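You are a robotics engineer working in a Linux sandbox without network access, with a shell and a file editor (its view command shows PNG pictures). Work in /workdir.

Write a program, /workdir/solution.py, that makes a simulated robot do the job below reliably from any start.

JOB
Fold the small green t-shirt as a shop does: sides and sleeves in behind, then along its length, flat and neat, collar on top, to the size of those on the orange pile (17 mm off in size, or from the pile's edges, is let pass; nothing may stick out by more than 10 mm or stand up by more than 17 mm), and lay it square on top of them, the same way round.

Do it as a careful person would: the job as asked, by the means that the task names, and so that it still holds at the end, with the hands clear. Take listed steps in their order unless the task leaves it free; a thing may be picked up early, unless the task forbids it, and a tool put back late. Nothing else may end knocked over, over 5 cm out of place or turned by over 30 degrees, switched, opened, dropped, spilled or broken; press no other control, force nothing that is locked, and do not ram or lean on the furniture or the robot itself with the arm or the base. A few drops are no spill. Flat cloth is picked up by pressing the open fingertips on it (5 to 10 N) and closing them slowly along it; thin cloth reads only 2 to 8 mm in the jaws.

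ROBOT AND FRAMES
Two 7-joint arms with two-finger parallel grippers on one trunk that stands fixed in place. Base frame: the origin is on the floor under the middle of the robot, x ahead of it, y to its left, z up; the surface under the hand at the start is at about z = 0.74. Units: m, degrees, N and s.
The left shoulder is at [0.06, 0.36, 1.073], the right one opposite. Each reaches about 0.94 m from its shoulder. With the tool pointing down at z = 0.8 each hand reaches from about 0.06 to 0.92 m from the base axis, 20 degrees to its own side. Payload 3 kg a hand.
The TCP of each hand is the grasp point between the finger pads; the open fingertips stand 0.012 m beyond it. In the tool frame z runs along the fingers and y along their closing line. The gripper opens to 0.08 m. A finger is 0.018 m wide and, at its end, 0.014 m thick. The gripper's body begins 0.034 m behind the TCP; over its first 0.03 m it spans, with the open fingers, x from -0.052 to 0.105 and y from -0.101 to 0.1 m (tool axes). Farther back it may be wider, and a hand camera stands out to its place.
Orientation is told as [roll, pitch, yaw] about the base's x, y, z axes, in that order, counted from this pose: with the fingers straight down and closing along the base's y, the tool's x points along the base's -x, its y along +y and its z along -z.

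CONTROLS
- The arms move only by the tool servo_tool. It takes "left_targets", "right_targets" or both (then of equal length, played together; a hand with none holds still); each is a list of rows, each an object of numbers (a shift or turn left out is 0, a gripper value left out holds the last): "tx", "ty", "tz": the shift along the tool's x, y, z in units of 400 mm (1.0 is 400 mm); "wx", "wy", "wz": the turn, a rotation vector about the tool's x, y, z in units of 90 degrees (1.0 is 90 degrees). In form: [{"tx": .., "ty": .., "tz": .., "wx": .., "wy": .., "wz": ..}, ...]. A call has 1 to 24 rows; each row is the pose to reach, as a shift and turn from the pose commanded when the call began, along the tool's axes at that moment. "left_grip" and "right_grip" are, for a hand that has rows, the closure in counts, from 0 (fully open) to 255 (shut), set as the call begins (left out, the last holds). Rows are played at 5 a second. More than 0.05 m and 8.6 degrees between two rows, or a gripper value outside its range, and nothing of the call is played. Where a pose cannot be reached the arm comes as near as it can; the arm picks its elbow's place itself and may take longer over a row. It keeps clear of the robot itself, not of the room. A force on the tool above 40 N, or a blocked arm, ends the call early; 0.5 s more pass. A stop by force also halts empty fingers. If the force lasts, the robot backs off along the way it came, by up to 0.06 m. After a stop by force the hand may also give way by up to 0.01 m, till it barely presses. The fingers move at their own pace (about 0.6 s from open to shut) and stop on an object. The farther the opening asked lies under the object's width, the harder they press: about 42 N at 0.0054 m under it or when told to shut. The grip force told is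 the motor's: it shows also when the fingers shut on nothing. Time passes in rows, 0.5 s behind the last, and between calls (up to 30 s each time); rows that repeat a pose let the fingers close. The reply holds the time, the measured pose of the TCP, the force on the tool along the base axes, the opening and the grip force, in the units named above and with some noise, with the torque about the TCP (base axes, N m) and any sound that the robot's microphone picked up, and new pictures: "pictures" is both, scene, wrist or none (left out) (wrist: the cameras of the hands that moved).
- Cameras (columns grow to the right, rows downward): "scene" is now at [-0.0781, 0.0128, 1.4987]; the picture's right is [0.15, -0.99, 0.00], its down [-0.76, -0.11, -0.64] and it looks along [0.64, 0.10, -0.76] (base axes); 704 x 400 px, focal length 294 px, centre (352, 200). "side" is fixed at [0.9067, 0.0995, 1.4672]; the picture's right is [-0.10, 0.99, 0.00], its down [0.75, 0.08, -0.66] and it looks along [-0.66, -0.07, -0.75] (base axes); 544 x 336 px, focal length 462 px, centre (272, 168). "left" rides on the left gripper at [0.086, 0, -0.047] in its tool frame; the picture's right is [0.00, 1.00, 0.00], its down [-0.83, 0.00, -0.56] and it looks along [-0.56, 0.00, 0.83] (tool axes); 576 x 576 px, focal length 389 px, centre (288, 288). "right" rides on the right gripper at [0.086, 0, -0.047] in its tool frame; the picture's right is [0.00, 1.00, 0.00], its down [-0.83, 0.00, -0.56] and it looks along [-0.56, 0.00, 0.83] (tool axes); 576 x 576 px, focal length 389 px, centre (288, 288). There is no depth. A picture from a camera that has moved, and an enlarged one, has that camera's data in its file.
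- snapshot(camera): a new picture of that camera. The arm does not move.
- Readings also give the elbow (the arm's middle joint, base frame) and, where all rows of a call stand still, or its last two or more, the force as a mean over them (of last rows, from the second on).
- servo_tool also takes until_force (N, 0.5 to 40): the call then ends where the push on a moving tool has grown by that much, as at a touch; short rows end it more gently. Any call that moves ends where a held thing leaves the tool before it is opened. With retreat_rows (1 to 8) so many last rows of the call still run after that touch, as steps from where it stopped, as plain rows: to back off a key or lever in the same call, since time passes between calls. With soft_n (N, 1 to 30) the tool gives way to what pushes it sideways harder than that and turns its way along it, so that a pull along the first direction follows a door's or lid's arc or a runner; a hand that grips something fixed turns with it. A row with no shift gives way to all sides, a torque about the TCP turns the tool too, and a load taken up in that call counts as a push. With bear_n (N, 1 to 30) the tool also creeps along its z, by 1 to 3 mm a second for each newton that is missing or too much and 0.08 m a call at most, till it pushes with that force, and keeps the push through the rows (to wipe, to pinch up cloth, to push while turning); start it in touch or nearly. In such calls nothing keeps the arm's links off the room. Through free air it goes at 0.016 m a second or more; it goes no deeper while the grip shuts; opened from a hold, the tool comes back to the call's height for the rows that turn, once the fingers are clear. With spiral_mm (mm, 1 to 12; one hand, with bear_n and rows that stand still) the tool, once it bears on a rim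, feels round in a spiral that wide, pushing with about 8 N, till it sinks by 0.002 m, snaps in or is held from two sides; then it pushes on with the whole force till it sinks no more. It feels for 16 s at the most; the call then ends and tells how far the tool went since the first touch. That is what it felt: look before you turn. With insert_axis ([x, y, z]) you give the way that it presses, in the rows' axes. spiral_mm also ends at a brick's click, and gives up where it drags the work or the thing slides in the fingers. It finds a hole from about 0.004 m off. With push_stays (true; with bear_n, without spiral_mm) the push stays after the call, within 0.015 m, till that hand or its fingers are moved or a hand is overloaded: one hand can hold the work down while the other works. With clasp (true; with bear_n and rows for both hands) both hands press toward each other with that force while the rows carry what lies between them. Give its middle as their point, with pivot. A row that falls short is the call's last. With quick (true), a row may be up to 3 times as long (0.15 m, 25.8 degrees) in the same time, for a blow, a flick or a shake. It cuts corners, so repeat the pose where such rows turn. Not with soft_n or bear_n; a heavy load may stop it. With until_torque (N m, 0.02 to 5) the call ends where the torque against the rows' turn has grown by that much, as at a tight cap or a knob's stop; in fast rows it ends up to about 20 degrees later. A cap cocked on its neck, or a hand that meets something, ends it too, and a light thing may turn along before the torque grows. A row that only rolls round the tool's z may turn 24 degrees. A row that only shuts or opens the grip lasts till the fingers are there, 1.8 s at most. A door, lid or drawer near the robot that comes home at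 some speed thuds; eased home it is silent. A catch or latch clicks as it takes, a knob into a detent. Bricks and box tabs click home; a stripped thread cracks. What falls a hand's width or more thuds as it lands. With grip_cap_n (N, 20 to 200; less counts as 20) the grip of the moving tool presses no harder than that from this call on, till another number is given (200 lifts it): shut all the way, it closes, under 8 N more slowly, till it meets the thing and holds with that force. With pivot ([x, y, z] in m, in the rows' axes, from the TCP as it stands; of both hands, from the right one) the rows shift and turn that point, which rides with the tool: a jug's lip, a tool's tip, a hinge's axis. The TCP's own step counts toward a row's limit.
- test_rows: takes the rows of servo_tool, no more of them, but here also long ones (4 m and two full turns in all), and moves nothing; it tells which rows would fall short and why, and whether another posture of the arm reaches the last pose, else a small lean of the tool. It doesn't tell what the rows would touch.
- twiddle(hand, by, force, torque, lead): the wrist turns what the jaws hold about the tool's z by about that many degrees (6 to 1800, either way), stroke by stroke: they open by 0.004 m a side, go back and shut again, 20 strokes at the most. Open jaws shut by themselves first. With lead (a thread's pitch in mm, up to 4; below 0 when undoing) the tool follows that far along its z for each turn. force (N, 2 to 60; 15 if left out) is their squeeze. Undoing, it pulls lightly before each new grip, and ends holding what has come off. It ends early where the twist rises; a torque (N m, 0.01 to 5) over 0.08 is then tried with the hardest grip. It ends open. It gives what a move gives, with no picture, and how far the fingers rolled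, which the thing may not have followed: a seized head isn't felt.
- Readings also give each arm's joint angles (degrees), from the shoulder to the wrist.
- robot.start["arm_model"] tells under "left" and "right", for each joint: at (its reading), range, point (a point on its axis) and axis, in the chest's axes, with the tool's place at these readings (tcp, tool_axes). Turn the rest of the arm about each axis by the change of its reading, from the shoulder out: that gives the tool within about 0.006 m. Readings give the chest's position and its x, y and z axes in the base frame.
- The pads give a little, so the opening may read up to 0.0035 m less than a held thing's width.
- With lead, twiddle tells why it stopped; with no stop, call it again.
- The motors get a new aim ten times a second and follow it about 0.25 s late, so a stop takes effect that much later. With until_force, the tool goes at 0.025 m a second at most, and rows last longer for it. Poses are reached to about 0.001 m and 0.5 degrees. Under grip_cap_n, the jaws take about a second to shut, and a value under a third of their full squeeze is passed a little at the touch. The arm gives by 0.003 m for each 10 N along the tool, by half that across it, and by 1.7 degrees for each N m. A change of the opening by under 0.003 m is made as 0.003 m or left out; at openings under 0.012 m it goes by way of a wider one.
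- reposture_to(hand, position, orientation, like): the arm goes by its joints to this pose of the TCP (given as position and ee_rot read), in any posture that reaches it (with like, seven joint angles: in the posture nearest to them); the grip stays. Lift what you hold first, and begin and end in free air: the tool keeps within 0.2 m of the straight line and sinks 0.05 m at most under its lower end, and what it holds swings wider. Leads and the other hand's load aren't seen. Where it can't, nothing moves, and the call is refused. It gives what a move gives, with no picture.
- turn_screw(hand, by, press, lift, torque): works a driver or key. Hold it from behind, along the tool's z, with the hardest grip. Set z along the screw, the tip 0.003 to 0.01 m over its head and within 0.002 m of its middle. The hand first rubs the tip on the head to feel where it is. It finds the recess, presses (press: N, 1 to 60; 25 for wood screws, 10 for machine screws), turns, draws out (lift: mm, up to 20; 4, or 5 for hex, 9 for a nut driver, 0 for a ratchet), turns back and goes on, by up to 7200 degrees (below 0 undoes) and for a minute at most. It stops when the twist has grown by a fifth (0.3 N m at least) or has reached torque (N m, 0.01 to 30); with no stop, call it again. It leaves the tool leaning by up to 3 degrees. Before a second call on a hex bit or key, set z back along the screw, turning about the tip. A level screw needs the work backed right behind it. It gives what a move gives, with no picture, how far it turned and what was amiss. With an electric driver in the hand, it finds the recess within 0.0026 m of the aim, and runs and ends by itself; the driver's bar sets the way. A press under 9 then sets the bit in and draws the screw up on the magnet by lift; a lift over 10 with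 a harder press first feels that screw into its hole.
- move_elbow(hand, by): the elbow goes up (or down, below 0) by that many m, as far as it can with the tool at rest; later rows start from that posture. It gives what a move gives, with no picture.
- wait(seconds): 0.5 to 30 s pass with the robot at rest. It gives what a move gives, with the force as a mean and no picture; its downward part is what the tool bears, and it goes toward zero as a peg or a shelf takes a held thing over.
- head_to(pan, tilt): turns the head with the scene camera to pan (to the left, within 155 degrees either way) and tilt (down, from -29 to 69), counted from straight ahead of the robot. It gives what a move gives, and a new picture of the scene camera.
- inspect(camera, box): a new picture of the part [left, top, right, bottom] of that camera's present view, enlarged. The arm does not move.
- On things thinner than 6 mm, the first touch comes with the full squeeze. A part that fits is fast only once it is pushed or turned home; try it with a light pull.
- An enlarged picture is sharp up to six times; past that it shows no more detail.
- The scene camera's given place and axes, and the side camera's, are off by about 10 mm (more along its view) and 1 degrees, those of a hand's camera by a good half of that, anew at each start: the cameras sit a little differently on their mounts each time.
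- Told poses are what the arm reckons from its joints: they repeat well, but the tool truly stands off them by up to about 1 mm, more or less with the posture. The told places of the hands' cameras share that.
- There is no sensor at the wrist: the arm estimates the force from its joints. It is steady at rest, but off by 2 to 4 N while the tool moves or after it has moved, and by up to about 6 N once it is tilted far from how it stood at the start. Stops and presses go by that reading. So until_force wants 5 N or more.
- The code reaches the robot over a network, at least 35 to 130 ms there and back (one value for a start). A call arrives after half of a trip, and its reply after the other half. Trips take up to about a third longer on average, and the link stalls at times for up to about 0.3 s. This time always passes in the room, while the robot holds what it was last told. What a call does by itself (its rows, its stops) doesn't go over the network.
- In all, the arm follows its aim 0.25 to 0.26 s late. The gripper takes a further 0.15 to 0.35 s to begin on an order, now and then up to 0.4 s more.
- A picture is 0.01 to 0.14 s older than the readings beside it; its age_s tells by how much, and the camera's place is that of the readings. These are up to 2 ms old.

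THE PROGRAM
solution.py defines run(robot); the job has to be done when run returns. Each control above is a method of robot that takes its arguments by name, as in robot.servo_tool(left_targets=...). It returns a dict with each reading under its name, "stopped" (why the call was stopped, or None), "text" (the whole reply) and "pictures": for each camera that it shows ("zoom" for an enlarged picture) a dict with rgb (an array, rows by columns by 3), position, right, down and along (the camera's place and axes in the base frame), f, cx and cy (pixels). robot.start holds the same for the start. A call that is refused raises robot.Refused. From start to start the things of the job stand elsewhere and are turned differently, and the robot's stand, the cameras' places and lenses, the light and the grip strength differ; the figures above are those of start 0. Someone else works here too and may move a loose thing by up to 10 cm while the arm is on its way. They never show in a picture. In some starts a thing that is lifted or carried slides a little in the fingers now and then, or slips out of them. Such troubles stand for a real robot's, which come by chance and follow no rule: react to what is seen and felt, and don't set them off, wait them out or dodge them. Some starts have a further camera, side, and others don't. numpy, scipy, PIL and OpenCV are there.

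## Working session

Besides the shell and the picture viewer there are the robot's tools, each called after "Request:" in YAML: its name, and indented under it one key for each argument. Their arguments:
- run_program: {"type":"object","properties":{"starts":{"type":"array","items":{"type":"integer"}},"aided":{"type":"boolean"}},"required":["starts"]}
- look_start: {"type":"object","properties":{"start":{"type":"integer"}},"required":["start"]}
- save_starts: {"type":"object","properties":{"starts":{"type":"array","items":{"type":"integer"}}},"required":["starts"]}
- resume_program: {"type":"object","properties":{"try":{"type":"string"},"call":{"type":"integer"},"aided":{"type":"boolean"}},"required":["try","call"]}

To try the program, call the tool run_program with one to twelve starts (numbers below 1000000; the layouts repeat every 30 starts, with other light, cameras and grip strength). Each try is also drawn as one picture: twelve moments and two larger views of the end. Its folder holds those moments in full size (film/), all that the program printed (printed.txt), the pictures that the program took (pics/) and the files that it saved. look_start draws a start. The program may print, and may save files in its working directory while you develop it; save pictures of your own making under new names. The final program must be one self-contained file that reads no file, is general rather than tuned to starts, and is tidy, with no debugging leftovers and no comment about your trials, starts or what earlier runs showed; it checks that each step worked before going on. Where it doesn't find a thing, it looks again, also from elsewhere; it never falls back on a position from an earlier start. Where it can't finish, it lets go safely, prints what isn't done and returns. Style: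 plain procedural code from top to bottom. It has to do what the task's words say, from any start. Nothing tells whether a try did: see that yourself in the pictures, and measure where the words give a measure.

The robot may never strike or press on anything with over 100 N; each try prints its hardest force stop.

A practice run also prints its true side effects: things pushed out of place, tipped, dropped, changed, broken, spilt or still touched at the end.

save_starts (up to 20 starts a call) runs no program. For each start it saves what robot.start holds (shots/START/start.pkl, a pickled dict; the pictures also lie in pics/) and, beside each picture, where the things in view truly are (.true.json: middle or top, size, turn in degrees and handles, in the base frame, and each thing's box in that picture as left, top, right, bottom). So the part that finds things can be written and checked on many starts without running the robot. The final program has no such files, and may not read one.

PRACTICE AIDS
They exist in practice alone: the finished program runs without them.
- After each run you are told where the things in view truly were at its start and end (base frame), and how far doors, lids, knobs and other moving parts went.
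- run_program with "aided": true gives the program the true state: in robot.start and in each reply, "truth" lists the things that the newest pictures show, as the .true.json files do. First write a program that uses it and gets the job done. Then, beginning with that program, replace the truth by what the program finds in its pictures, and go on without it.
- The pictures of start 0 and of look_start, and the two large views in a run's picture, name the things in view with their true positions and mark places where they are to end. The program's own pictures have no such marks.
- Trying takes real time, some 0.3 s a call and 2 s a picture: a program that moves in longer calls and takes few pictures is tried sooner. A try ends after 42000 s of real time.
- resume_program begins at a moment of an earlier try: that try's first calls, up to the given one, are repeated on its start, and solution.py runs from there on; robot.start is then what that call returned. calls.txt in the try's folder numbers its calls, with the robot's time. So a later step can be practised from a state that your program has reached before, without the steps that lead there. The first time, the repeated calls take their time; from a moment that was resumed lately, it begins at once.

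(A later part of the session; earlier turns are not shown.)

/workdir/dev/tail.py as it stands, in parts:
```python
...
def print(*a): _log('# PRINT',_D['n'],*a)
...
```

```bash
cd /workdir && cat > /tmp/q1.py <<'EOF'
import glob,re,numpy as np,collections
R=[]
for d in sorted(glob.glob('/workdir/runs/02[45]_*')):
    L=open(d+'/log.txt').read().split('\n'); prev=None; cur=None
    for l in L:
        if l.startswith('[') and ' l:' in l: cur=l.split()[3]; n=l.split()[0]
        if l.startswith('    q'):
            q=np.array([eval(x) for x in l.split()[1:3]])
            if prev is not None:
                for h in (0,1):
                    if abs(q[h,0])>115 and abs(prev[1][h,0])<=115: print(d[-3:],n,'LR'[h],prev[0][:40],prev[1][h].astype(int),'->',cur[:40],q[h].astype(int))
                if 'look_down' in prev[0] and 'look_down' not in cur: R.append((prev[1][0,0],prev[1][0,2]))
            prev=(cur,q)
R=np.array(R); print(len(R),np.histogram(R[:,0],np.arange(-60,200,15)),np.histogram(R[:,1],np.arange(-90,91,15)))
EOF
python /tmp/q1.py
```

```text
120 [98] R let_go<carry_side<turn_over<spread_out [-84 -58 141  86  20  39  59] -> travel<look_down<search<find_shirt [-130   71  119  146  -56   89  -39]
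120 [116] L park<look_down<search<find_shirt<spread_ [-47  11  62 161 -30  18 -46] -> park<look_down<search<find_shirt [-143   52  126  148  -42   74  -50]
120 [130] R let_go<carry_side<turn_over<spread_out [-83 -55 142  92  19  35  57] -> travel<look_down<search<find_shirt [-130   71  119  146  -56   89  -39]
120 [142] L carry<carry_pair<pull_taut<lay_toward_ro [-114   11  133  112   -8   76  -70] -> carry<carry_pair<lift_to<lay_toward_robo [-144  -43  135   62   36   56  -97]
120 [186] L let_go<carry_side<fold_side<persist [-26  33  62 143 -92  37 111] -> park<look_down<search<find_shirt [-126   77  119  145  -59   94  -36]
121 [97] R let_go<carry_side<fold_side<persist [-83 -28 140 139   6   7  53] -> travel<look_down<search<find_shirt [-128   72  119  145  -56   91  -38]
126 [158] R let_go<carry_side<turn_over<spread_out [-87 -57 141  88  22  36  52] -> travel<look_down<search<find_shirt [-131   69  119  146  -55   87  -40]
127 [166] R push<slide_pile<return_pile<fold_and_lay [-106  -48  134  129   10   27  -77] -> push<slide_pile<return_pile<fold_and_lay [-119  -48  134  130    9   20  -86]
136 [157] R let_go<carry_side<fold_side<persist [-87 -27 142 140   0   7  57] -> travel<look_down<search<find_shirt [-130   70  120  146  -55   88  -39]
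146 [191] R let_go<carry_side<turn_over<spread_out [ 40  67  38  65 -68  55  96] -> travel<look_down<search<find_shirt [-129   72  119  146  -56   90  -38]
152 [119] L travel<look_down<search<find_shirt [  90  -22  -45  127  -51   52 -110] -> travel<pinch<pinch_pair<fold_length [ 159  -19 -137  162  -10   -8  -67]
152 [427] L carry<carry_pair<pull_taut<hold_by_tip_a [-59 -20  66 122  20  68   8] -> carry<carry_pair<lift_to<lay_toward_robo [-138  -45  126   67   36   84    4]
155 [162] R let_go<carry_side<fold_side<persist [-81 -28 138 141   5   7  56] -> travel<look_down<search<find_shirt [-128   74  119  145  -57   92  -37]
155 [298] R let_go<carry_side<fold_side<persist [-86 -32 141 134  10  11  52] -> travel<look_down<search<find_shirt [-129   72  119  146  -56   90  -39]
158 [340] R let_go<carry_side<turn_over<spread_out [-88 -56 141  89  21  37  57] -> travel<look_down<search<find_shirt [-130   70  119  146  -55   88  -40]
159 [166] R let_go<carry_side<turn_over<spread_out [-90 -56 144  88  18  36  57] -> travel<look_down<search<find_shirt [-132   67  120  146  -53   86  -41]
159 [525] L let_go<lay_toward_robot<hold_by_hem<spre [-37  17  53 152 -39  22 -37] -> park<look_down<search<find_shirt [-143   52  125  148  -42   74  -50]
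159 [599] L park<look_down<search<find_shirt<spread_ [-36  17  50 153 -40  20 -39] -> park<look_down<search<find_shirt [-145   51  126  148  -41   72  -52]
159 [693] L park<look_down<search<find_shirt<spread_ [-38  17  52 153 -41  21 -38] -> park<look_down<search<find_shirt [-143   52  125  148  -42   74  -50]
160 [171] L carry<carry_pair<pull_taut<hold_by_tip_a [-82  -9  83 115  10  66  12] -> carry<carry_pair<lift_to<lay_toward_robo [-146  -50  125   62   41   78    3]
160 [395] R let_go<carry_side<turn_over<spread_out [-87 -55 142  92  20  34  53] -> travel<look_down<search<find_shirt [-130   70  119  146  -55   88  -39]
161 [126] L park<look_down<search<find_shirt<read_st [  75  -22  -43  129  -47   45 -122] -> travel<pinch<pinch_pair<fold_length [ 150  -20 -132  160    5   -5  -84]
161 [162] R park<put_down_and_clear<spread_out<fold_ [  1  65  68  76 -60  77  68] -> park<put_down_and_clear<spread_out<fold_ [-122   83  119  144  -62  101  -33]
162 [117] L let_go<carry_side<fold_side<persist [-37  35  68 147 -96  39 111] -> park<look_down<search<find_shirt [-126   76  118  145  -59   94  -36]
162 [249] L park<look_down<search<find_shirt<spread_ [-63  12  64 161 -35  18  24] -> park<look_down<search<find_shirt [-136   61  121  146  -49   81  -44]
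162 [380] R park<put_down_and_clear<spread_out<fold_ [ -5  47  58  95 -44  64  66] -> park<put_down_and_clear<spread_out<fold_ [-128   73  119  145  -57   91  -38]
162 [432] R park<look_down<search<find_shirt<spread_ [-26  22  54 148 -45  26  68] -> park<look_down<search<find_shirt [-129   70  119  145  -56   90  -39]
164 [289] L park<put_down_and_clear<spread_out<fold_ [  4  58  48  73 -60  57  42] -> park<put_down_and_clear<spread_out<fold_ [-134   65  120  146  -52   84  -42]
164 [301] L park<put_down_and_clear<spread_out<fold_ [  2  60  51  73 -63  59  42] -> park<put_down_and_clear<spread_out<fold_ [-132   67  120  146  -53   86  -41]
164 [325] L park<put_down_and_clear<spread_out<fold_ [ -4  70  68  72 -80  68  46] -> park<put_down_and_clear<spread_out<fold_ [-125   79  119  145  -60   96  -35]
164 [337] L park<put_down_and_clear<spread_out<fold_ [  5  56  44  74 -57  55  39] -> park<put_down_and_clear<spread_out<fold_ [-135   62  121  147  -50   82  -44]
164 [348] L park<travel<pinch<carry_side<turn_over [ -4  75  72  69 -85  71  53] -> park<travel<pinch<carry_side [-123   82  119  145  -62  100  -34]
164 [366] L park<put_down_and_clear<spread_out<fold_ [ -3  64  60  74 -72  63  41] -> park<put_down_and_clear<spread_out<fold_ [-129   71  119  146  -56   90  -39]
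164 [377] L park<travel<pinch<carry_side<turn_over [ -2  73  68  69 -81  68  53] -> park<travel<pinch<carry_side [-124   80  119  145  -61   97  -35]
164 [394] L park<travel<pinch<carry_side<turn_over [ -3  73  69  70 -82  69  53] -> park<travel<pinch<carry_side [-124   81  118  145  -61   98  -34]
164 [412] L park<put_down_and_clear<spread_out<fold_ [  4  58  47  73 -59  57  41] -> park<put_down_and_clear<spread_out<fold_ [-134   64  120  146  -52   84  -42]
164 [424] L park<put_down_and_clear<spread_out<fold_ [  5  56  45  74 -57  56  39] -> park<put_down_and_clear<spread_out<fold_ [-135   62  121  147  -50   82  -44]
164 [435] L park<travel<pinch<carry_side<turn_over [ -2  72  67  69 -80  68  54] -> park<travel<pinch<carry_side [-125   80  119  145  -60   97  -35]
164 [464] L park<travel<pinch<carry_side<turn_over [ -2  72  66  69 -80  68  54] -> park<travel<pinch<carry_side [-124   80  119  145  -60   97  -35]
164 [481] L park<travel<pinch<carry_side<turn_over [ -2  72  67  69 -80  68  54] -> park<travel<pinch<carry_side [-124   80  119  145  -61   97  -34]
164 [499] L park<put_down_and_clear<spread_out<fold_ [  4  58  47  73 -60  57  41] -> park<put_down_and_clear<spread_out<fold_ [-134   65  120  146  -51   84  -42]
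164 [511] L park<put_down_and_clear<spread_out<fold_ [  5  56  44  74 -57  55  39] -> park<put_down_and_clear<spread_out<fold_ [-136   61  121  147  -50   81  -44]
164 [532] L park<put_down_and_clear<spread_out<fold_ [  4  57  46  74 -59  56  40] -> park<put_down_and_clear<spread_out<fold_ [-135   63  121  147  -51   83  -43]
164 [544] L park<put_down_and_clear<spread_out<fold_ [  5  57  46  73 -59  56  42] -> park<put_down_and_clear<spread_out<fold_ [-134   63  121  146  -51   82  -43]
164 [555] L park<travel<pinch<carry_side<turn_over [ -2  71  66  69 -78  67  54] -> park<travel<pinch<carry_side [-124   79  119  145  -60   97  -35]
164 [572] L park<travel<pinch<carry_side<turn_over [ -2  72  66  69 -80  68  54] -> park<travel<pinch<carry_side [-124   79  119  145  -60   97  -35]
164 [590] L park<put_down_and_clear<spread_out<fold_ [ -6  70  70  74 -82  69  42] -> park<put_down_and_clear<spread_out<fold_ [-124   80  118  145  -61   97  -35]
164 [601] L park<travel<pinch<carry_side<turn_over [  0  67  60  70 -73  64  52] -> park<travel<pinch<carry_side [-128   74  119  146  -57   92  -37]
164 [618] L park<travel<pinch<carry_side<turn_over [ -1  69  62  70 -75  65  53] -> park<travel<pinch<carry_side [-126   75  119  145  -58   94  -37]
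164 [635] L park<travel<pinch<carry_side<turn_over [ -3  73  69  69 -82  69  53] -> park<travel<pinch<carry_side [-123   82  119  145  -62   99  -34]
164 [653] L park<put_down_and_clear<spread_out<fold_ [ -6  69  69  74 -81  69  40] -> park<put_down_and_clear<spread_out<fold_ [-124   80  118  145  -61   97  -35]
164 [664] L park<travel<pinch<carry_side<turn_over [ -3  72  68  69 -81  68  54] -> park<travel<pinch<carry_side [-124   80  119  145  -60   98  -35]
164 [681] L park<travel<pinch<carry_side<turn_over [  0  68  60  70 -74  64  52] -> park<travel<pinch<carry_side [-127   74  119  145  -58   92  -37]
164 [698] L park<travel<pinch<carry_side<turn_over [  0  68  61  70 -74  64  53] -> park<travel<pinch<carry_side [-127   76  119  146  -58   93  -37]
164 [715] L park<travel<pinch<carry_side<turn_over [ -2  73  68  69 -81  69  54] -> park<travel<pinch<carry_side [-124   81  119  145  -61   97  -35]
164 [744] L park<travel<pinch<carry_side<turn_over [  0  66  58  70 -72  63  52] -> park<travel<pinch<carry_side [-128   73  119  146  -57   91  -38]
164 [762] L park<put_down_and_clear<spread_out<fold_ [  5  57  46  73 -58  56  40] -> park<put_down_and_clear<spread_out<fold_ [-135   63  121  146  -50   83  -43]
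164 [773] L park<travel<pinch<carry_side<turn_over [ -2  71  66  69 -79  67  54] -> park<travel<pinch<carry_side [-124   80  119  145  -60   97  -35]
164 [790] L park<travel<pinch<carry_side<turn_over [  0  68  61  69 -74  64  52] -> park<travel<pinch<carry_side [-127   75  119  145  -58   93  -37]
164 [807] L park<travel<pinch<carry_side<turn_over [ -3  73  69  69 -82  69  54] -> park<travel<pinch<carry_side [-123   81  119  145  -61   98  -34]
164 [824] L park<travel<pinch<carry_side<turn_over [ -2  72  68  69 -80  68  53] -> park<travel<pinch<carry_side [-124   80  118  145  -61   97  -35]
165 [207] R park<put_down_and_clear<spread_out<fold_ [ -4  78  84  79 -77  86  74] -> park<put_down_and_clear<spread_out<fold_ [-123   82  118  145  -62   99  -34]
165 [389] L park<look_down<search<find_shirt<read_pa [-24  65  52  77 -37  54 -67] -> park<look_down<search<find_shirt [-145   51  126  148  -41   73  -51]
168 [249] R park<look_down<search<find_shirt<spread_ [-26  24  54 146 -46  27  69] -> park<look_down<search<find_shirt [-129   71  119  145  -56   90  -39]
168 [274] R let_go<lay_toward_robot<hold_by_tip_and_ [-31  22  54 149 -47  25  66] -> travel<look_down<search<find_shirt [-131   70  120  146  -55   88  -40]
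168 [320] R let_go<carry_side<turn_over<spread_out [-86 -58 144  84  18  39  59] -> travel<look_down<search<find_shirt [-130   70  119  146  -55   88  -40]
168 [327] L travel<pinch<pinch_pair<hold_by_hem [-98 -14 116 162 -14  15 -54] -> pinch<pinch_pair<hold_by_hem<spread_out [-118  -24  140  160   -5    6  -58]
168 [380] L let_go<lay_toward_robot<hold_by_hem<spre [-65  20  72 159 -48  26 -38] -> park<look_down<search<find_shirt [-140   56  123  147  -45   77  -48]
168 [519] L let_go<lay_toward_robot<hold_by_hem<spre [-52  10  64 161 -25  20 -54] -> park<look_down<search<find_shirt [-142   53  124  148  -43   75  -50]
168 [521] R park<look_down<search<find_shirt<spread_ [-17  25  52 144 -47  27 -15] -> park<look_down<search<find_shirt [-136   60  122  146  -48   81  -45]
170 [119] L travel<look_down<search<find_shirt [  78  -18  -36  127  -45   49 -114] -> travel<pinch<pinch_pair<fold_length [ 164  -19 -133  160   14   -7  -84]
171 [126] L travel<look_down<search<find_shirt [  75  -18  -33  128  -44   48 -114] -> travel<pinch<pinch_pair<fold_length [ 164  -19 -133  160   15   -7  -84]
171 [302] R let_go<carry_side<turn_over<spread_out [-82 -50 143 100  17  31  58] -> travel<look_down<search<find_shirt [-129   70  119  145  -55   89  -39]
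171 [340] L carry<carry_pair<pull_taut<lay_toward_ro [-97  16 121 112 -14  76 -63] -> carry<carry_pair<lift_to<lay_toward_robo [-137  -45  126   63   44   58  -97]
171 [388] L park<look_down<search<find_shirt<spread_ [-42  11  60 161 -30  17 -44] -> park<look_down<search<find_shirt [-144   53  126  148  -42   74  -50]
171 [598] R let_go<carry_side<fold_side<persist [-93 -24 145 140 -18   7  70] -> travel<look_down<search<find_shirt [-135   63  121  147  -50   82  -43]
700 (array([  0,  17, 118,  97, 258, 119,  47,  29,  10,   4,   1,   0,   0,
         0,   0,   0,   0]), array([-60, -45, -30, -15,   0,  15,  30,  45,  60,  75,  90, 105, 120,
       135, 150, 165, 180, 195])) (array([  0,   0,   3,   7,  34, 137, 107, 268, 116,  24,   4,   0]), array([-90, -75, -60, -45, -30, -15,   0,  15,  30,  45,  60,  75,  90]))
```

```bash
cd /workdir && grep "^# [0-9]* \(pile\|push\)" runs/025_start152/log.txt | sed -n '1,3p' | cut -c1-90;  grep "^# [0-9]* \(pile\|push\)" runs/025_start152/log.txt | tail -18 | cut -c1-90; for d in runs/024_* runs/025_*; do echo ${d: -3} $(grep -i "folded orange" $d/printed.txt | cut -c1-400 | head -2); done | head -5; cat runs/025_start152/printed.txt | head
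```

```text
# 32 pile [0.5997,-0.4] -32.76 [0.2218,0.1852] [0.0121,0.0189,0.017,0.0168] True
# 133 pile [0.5998,-0.4011] -31.75 [0.2229,0.1836] [0.0122,0.0211,0.0179,0.0149] True
# 289 pile [0.5991,-0.401] -31.99 [0.222,0.1837] [0.0123,0.0202,0.0169,0.0149] True
# 547 pile [0.6156,-0.4148] -29.85 [0.2215,0.1869] [0.0117,0.0189,0.0192,0.0168] False
# 554 pile [0.6718,-0.1813] 7.58 [0.2212,0.1865] [0.018,0.0118,0.0188,0.0179] True
# 577 pile [0.674,-0.181] 6.131 [0.2451,0.2049] [0.0109,0.0149,0.0221,0.0208] True
# 577 push right -90 [0.5987,-0.397] -14.57 0.0304
# 579 pile [0.6713,-0.181] 6.695 [0.2541,0.1947] [0.0103,0.0104,0.0182,0.0195] False
# 586 pile [0.6458,-0.4132] -15.39 [0.2439,0.2051] [0.0149,0.0218,0.0207,0.0107] True
# 586 push right -90 [0.6352,-0.4302] -18.39 0.0682
# 588 pile [0.6421,-0.4118] -15.13 [0.254,0.1948] [0.0091,0.0181,0.0197,0.0106] False
# 594 pile [0.6305,-0.4306] -21.62 [0.2446,0.2052] [0.0142,0.0221,0.0206,0.0103] True
# 594 push right 90 [0.6361,-0.3961] -26.87 0.0455
# 596 pile [0.6274,-0.4312] -22.02 [0.255,0.1955] [0.0157,0.0221,0.0158,0.0013] False
# 602 pile [0.6429,-0.4017] -26.37 [0.2444,0.2052] [0.0144,0.022,0.0208,0.0106] True
# 602 push right -90 [0.6186,-0.4269] -31.62 0.0346
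# 604 pile [0.6414,-0.4009] -26.57 [0.2552,0.1938] [0.0095,0.0184,0.0201,0.0109] False
# 610 pile [0.6193,-0.43] -35.41 [0.2447,0.2049] [0.014,0.022,0.0214,0.0104] True
# 610 push right 90 [0.6259,-0.4111] -33.01 0.0289
# 612 pile [0.6163,-0.4296] -35.87 [0.2555,0.1972] [0.0159,0.0223,0.017,0.0018] False
# 618 pile [0.6298,-0.4152] -32.73 [0.2449,0.205] [0.014,0.0215,0.0214,0.0107] True
120
121
123
124
126
```

```bash
cd /workdir && cat > tools/pushes.py <<'EOF'
import sys,glob,re,numpy as np
for d in sorted(sum([glob.glob('/workdir/runs/'+q) for q in sys.argv[1].split(',')],[])):
    ev=[]; who=''
    for l in open(d+'/log.txt'):
        s=l.split()
        if 'photograph' in l: who=l
        if len(s)>3 and s[0]=='#' and s[2]=='pile' and 'find_pile' in who: ev.append(('pile',np.array(eval(s[3])),float(s[4])))
        if len(s)>3 and s[0]=='#' and s[2]=='push': ev.append(('push',np.array(eval(s[5])),float(s[6]),s[3],int(s[4])))
    for i,e in enumerate(ev):
        if e[0]=='push' and i+1<len(ev):
            a,b=ev[i-1],ev[i+1]; dp,dr=e[1]-a[1],b[1]-a[1]; hd=lambda v:np.degrees(np.arctan2(v[1],v[0])); w=lambda x:(x+180)%360-180
            print(d[-12:],e[3][0],'%4d'%e[4],'from (%.3f,%.3f,%3.0f)'%(*a[1],a[2]),'len %3.0f/%3.0f'%(1e3*np.linalg.norm(dp),1e3*np.linalg.norm(dr)),'slant %3.0f/%3.0f'%(w(hd(dp)-(a[2]+e[2])/2-e[4]),w(hd(dr)-(a[2]+e[2])/2-e[4])),'turn %3.0f/%3.0f'%(e[2]-a[2],b[2]-a[2]),'err',np.round(1e3*(b[1]-e[1])),'home',np.round(1e3*(b[1]-ev[0][1])),round(b[2]-ev[0][2]))
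EOF
python tools/pushes.py '023_*,024_*,025_*'
```

```text
023_start106 r   90 from (0.488,-0.469,-17) len 125/122 slant  -0/  1 turn  15/ 18 err [-3. -3.] home [ 18. 117.] -162
023_start106 r  -90 from (0.495,-0.356,  0) len 110/119 slant  -0/  0 turn -17/-21 err [-1. -9.] home [-11.  -7.] -183
/023_start91 r   90 from (0.632,-0.335, -3) len  95/ 92 slant   0/  1 turn   9/ 11 err [-1. -3.] home [-3. 94.] 11
/023_start91 r  -90 from (0.622,-0.244,  6) len  95/100 slant  -0/ -2 turn  -9/-11 err [-4. -6.] home [-10.  -8.] -3
/023_start93 r   90 from (0.485,-0.373,-23) len  80/ 78 slant   0/  2 turn   7/ 10 err [-3. -1.] home [20. 76.] 10
/023_start93 r  -90 from (0.500,-0.295,-14) len  80/ 84 slant   0/ -6 turn  -7/-11 err [-10.  -1.] home [-22.   2.] -2
024_start121 r   90 from (0.633,-0.335, -2) len  95/ 93 slant   0/  2 turn   9/ 12 err [-4. -3.] home [-6. 92.] 12
024_start121 r  -90 from (0.634,-0.239, 13) len  95/ 99 slant  -0/  2 turn -14/-12 err [ 4. -4.] home [15. -3.] 4
024_start123 r   90 from (0.485,-0.375,-22) len  65/ 63 slant   0/  4 turn   8/ 12 err [-5. -1.] home [11. 61.] 12
024_start123 r  -90 from (0.502,-0.322,-11) len  65/ 80 slant  -0/ -2 turn -10/-11 err [ -7. -13.] home [-12. -22.] 0
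024_start126 r   90 from (0.702,-0.455,-10) len 212/212 slant   0/ -1 turn  32/ 34 err [2. 1.] home [-18. 210.] 34
024_start126 r  -90 from (0.688,-0.241, 24) len 227/227 slant   0/ -1 turn -34/-37 err [-5. -1.] home [ 10. -14.] -3
024_start127 r   90 from (0.595,-0.427, 13) len  95/ 92 slant  -0/  1 turn   0/  3 err [-2. -4.] home [-23.  87.] 3
024_start127 r  -90 from (0.580,-0.338, 14) len  95/ 99 slant   0/ -2 turn  -3/ -6 err [-3. -5.] home [  2. -10.] -5
024_start136 r   90 from (0.489,-0.471,-17) len 125/122 slant   0/  2 turn  15/ 18 err [-5. -2.] home [ 14. 118.] -161
024_start136 r  -90 from (0.517,-0.360,  0) len 110/122 slant   0/ -2 turn -16/-19 err [ -6. -11.] home [  5. -11.] -181
024_start139 r   90 from (0.737,-0.344,-14) len 169/167 slant  15/  5 turn  26/ 27 err [30.  3.] home [ -7. 166.] 28
024_start139 r  -90 from (0.737,-0.179, 12) len 169/176 slant  -0/ -2 turn -26/-28 err [-5. -8.] home [ -4. -12.] -1
024_start146 r   90 from (0.712,-0.231,-19) len 140/135 slant  15/ 10 turn  17/ 20 err [12. -4.] home [  3. 135.] 20
024_start146 l  -90 from (0.720,-0.094, -0) len 140/147 slant  -0/ -0 turn  -4/ -5 err [-1. -7.] home [  3. -10.] 15
025_start152 r   90 from (0.599,-0.401,-32) len 227/223 slant  -0/ -0 turn  35/ 37 err [ 0. -4.] home [ 57. 215.] 38
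025_start152 r  -90 from (0.657,-0.186,  6) len 227/234 slant   0/  1 turn -35/-36 err [ 2. -8.] home [ 15. -15.] 3
025_start152 r   90 from (0.615,-0.415,-30) len 241/241 slant  -0/ -2 turn  37/ 38 err [ 6. -2.] home [ 72. 219.] 40
025_start152 r  -90 from (0.674,-0.181,  6) len 229/234 slant -15/ -3 turn -21/-22 err [ 47. -16.] home [ 46. -13.] 17
025_start152 r  -90 from (0.646,-0.413,-15) len  20/ 23 slant -15/-24 turn  -3/ -6 err [-5. -0.] home [ 31. -31.] 11
025_start152 r   90 from (0.630,-0.431,-22) len  35/ 31 slant  15/  1 turn  -5/ -5 err [ 7. -6.] home [43. -2.] 6
025_start152 r  -90 from (0.643,-0.402,-26) len  35/ 37 slant -15/-11 turn  -5/ -9 err [ 1. -3.] home [ 20. -30.] -3
025_start152 r   90 from (0.619,-0.430,-35) len  20/ 18 slant  15/ -1 turn   2/  3 err [ 4. -4.] home [ 30. -15.] 0
025_start155 r   90 from (0.595,-0.354,-23) len 139/137 slant   0/  1 turn  21/ 24 err [-3. -2.] home [ 27. 134.] 25
025_start155 r  -90 from (0.622,-0.218,  0) len 139/144 slant  -0/ -1 turn -21/-23 err [-4. -4.] home [-2. -6.] 1
025_start158 r   90 from (0.705,-0.411,-17) len 227/226 slant   0/ -1 turn  34/ 38 err [ 4. -1.] home [  5. 225.] 38
025_start158 r  -90 from (0.709,-0.186, 21) len 227/233 slant  -0/  1 turn -34/-36 err [ 3. -7.] home [22. -9.] 1
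025_start159 r   90 from (0.651,-0.336,-15) len 139/136 slant  -0/  0 turn  21/ 24 err [-1. -3.] home [ 10. 136.] 24
025_start159 r  -90 from (0.661,-0.200,  9) len 139/146 slant  -0/  0 turn -21/-22 err [ 1. -7.] home [  9. -10.] 2
025_start159 r   90 from (0.664,-0.355,-12) len  20/ 16 slant  15/ 20 turn  -3/  0 err [-1. -4.] home [11. -3.] 4
025_start160 r   90 from (0.613,-0.413,-11) len 139/136 slant  -0/  1 turn  21/ 25 err [-3. -3.] home [ -3. 134.] 26
025_start160 r  -90 from (0.613,-0.277, 12) len 139/145 slant  -0/ -2 turn -21/-23 err [-4. -6.] home [ -1. -11.] 0
025_start164 r   90 from (0.798,-0.363,-15) len 269/277 slant  15/  4 turn  41/ 36 err [48. 21.] home [-45. 272.] 35
025_start164 r  -90 from (0.750,-0.091, 21) len  80/ 82 slant -15/ -0 turn  -5/ -7 err [21.  2.] home [-19. 194.] 28
025_start164 r  -90 from (0.777,-0.170, 14) len 199/203 slant   0/  0 turn -18/-20 err [ 2. -4.] home [  2. -10.] 8
025_start164 r   90 from (0.797,-0.374, -5) len  20/ 18 slant  -0/ 11 turn  -3/ -1 err [-4. -2.] home [1. 7.] 8
025_start168 r   90 from (0.564,-0.300,-27) len  95/ 91 slant   0/  2 turn  14/ 17 err [-5. -2.] home [27. 89.] 17
025_start168 r  -90 from (0.593,-0.214,-10) len  95/100 slant  -0/  1 turn -14/-16 err [-0. -5.] home [-0. -8.] 1
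025_start170 r   90 from (0.572,-0.387,-22) len 139/137 slant   0/  1 turn  21/ 23 err [-2. -2.] home [ 27. 134.] 23
025_start170 r  -90 from (0.592,-0.252,  1) len 139/141 slant  -0/ -1 turn -21/-22 err [-2. -1.] home [-4. -4.] 2
025_start171 r   90 from (0.650,-0.414,  1) len 140/135 slant  -0/  0 turn  13/ 16 err [ 0. -4.] home [-17. 134.] 16
025_start171 r  -90 from (0.633,-0.279, 17) len 140/145 slant  -0/  1 turn -17/-18 err [ 3. -5.] home [ 6. -9.] -2
025_start171 r   90 from (0.656,-0.422, -1) len 139/136 slant  -0/  0 turn  21/ 23 err [ 0. -3.] home [-17. 125.] 21
025_start171 r  -90 from (0.640,-0.291, 19) len 124/133 slant  -0/ -4 turn -19/-24 err [ -7. -10.] home [  5. -10.] -5
```

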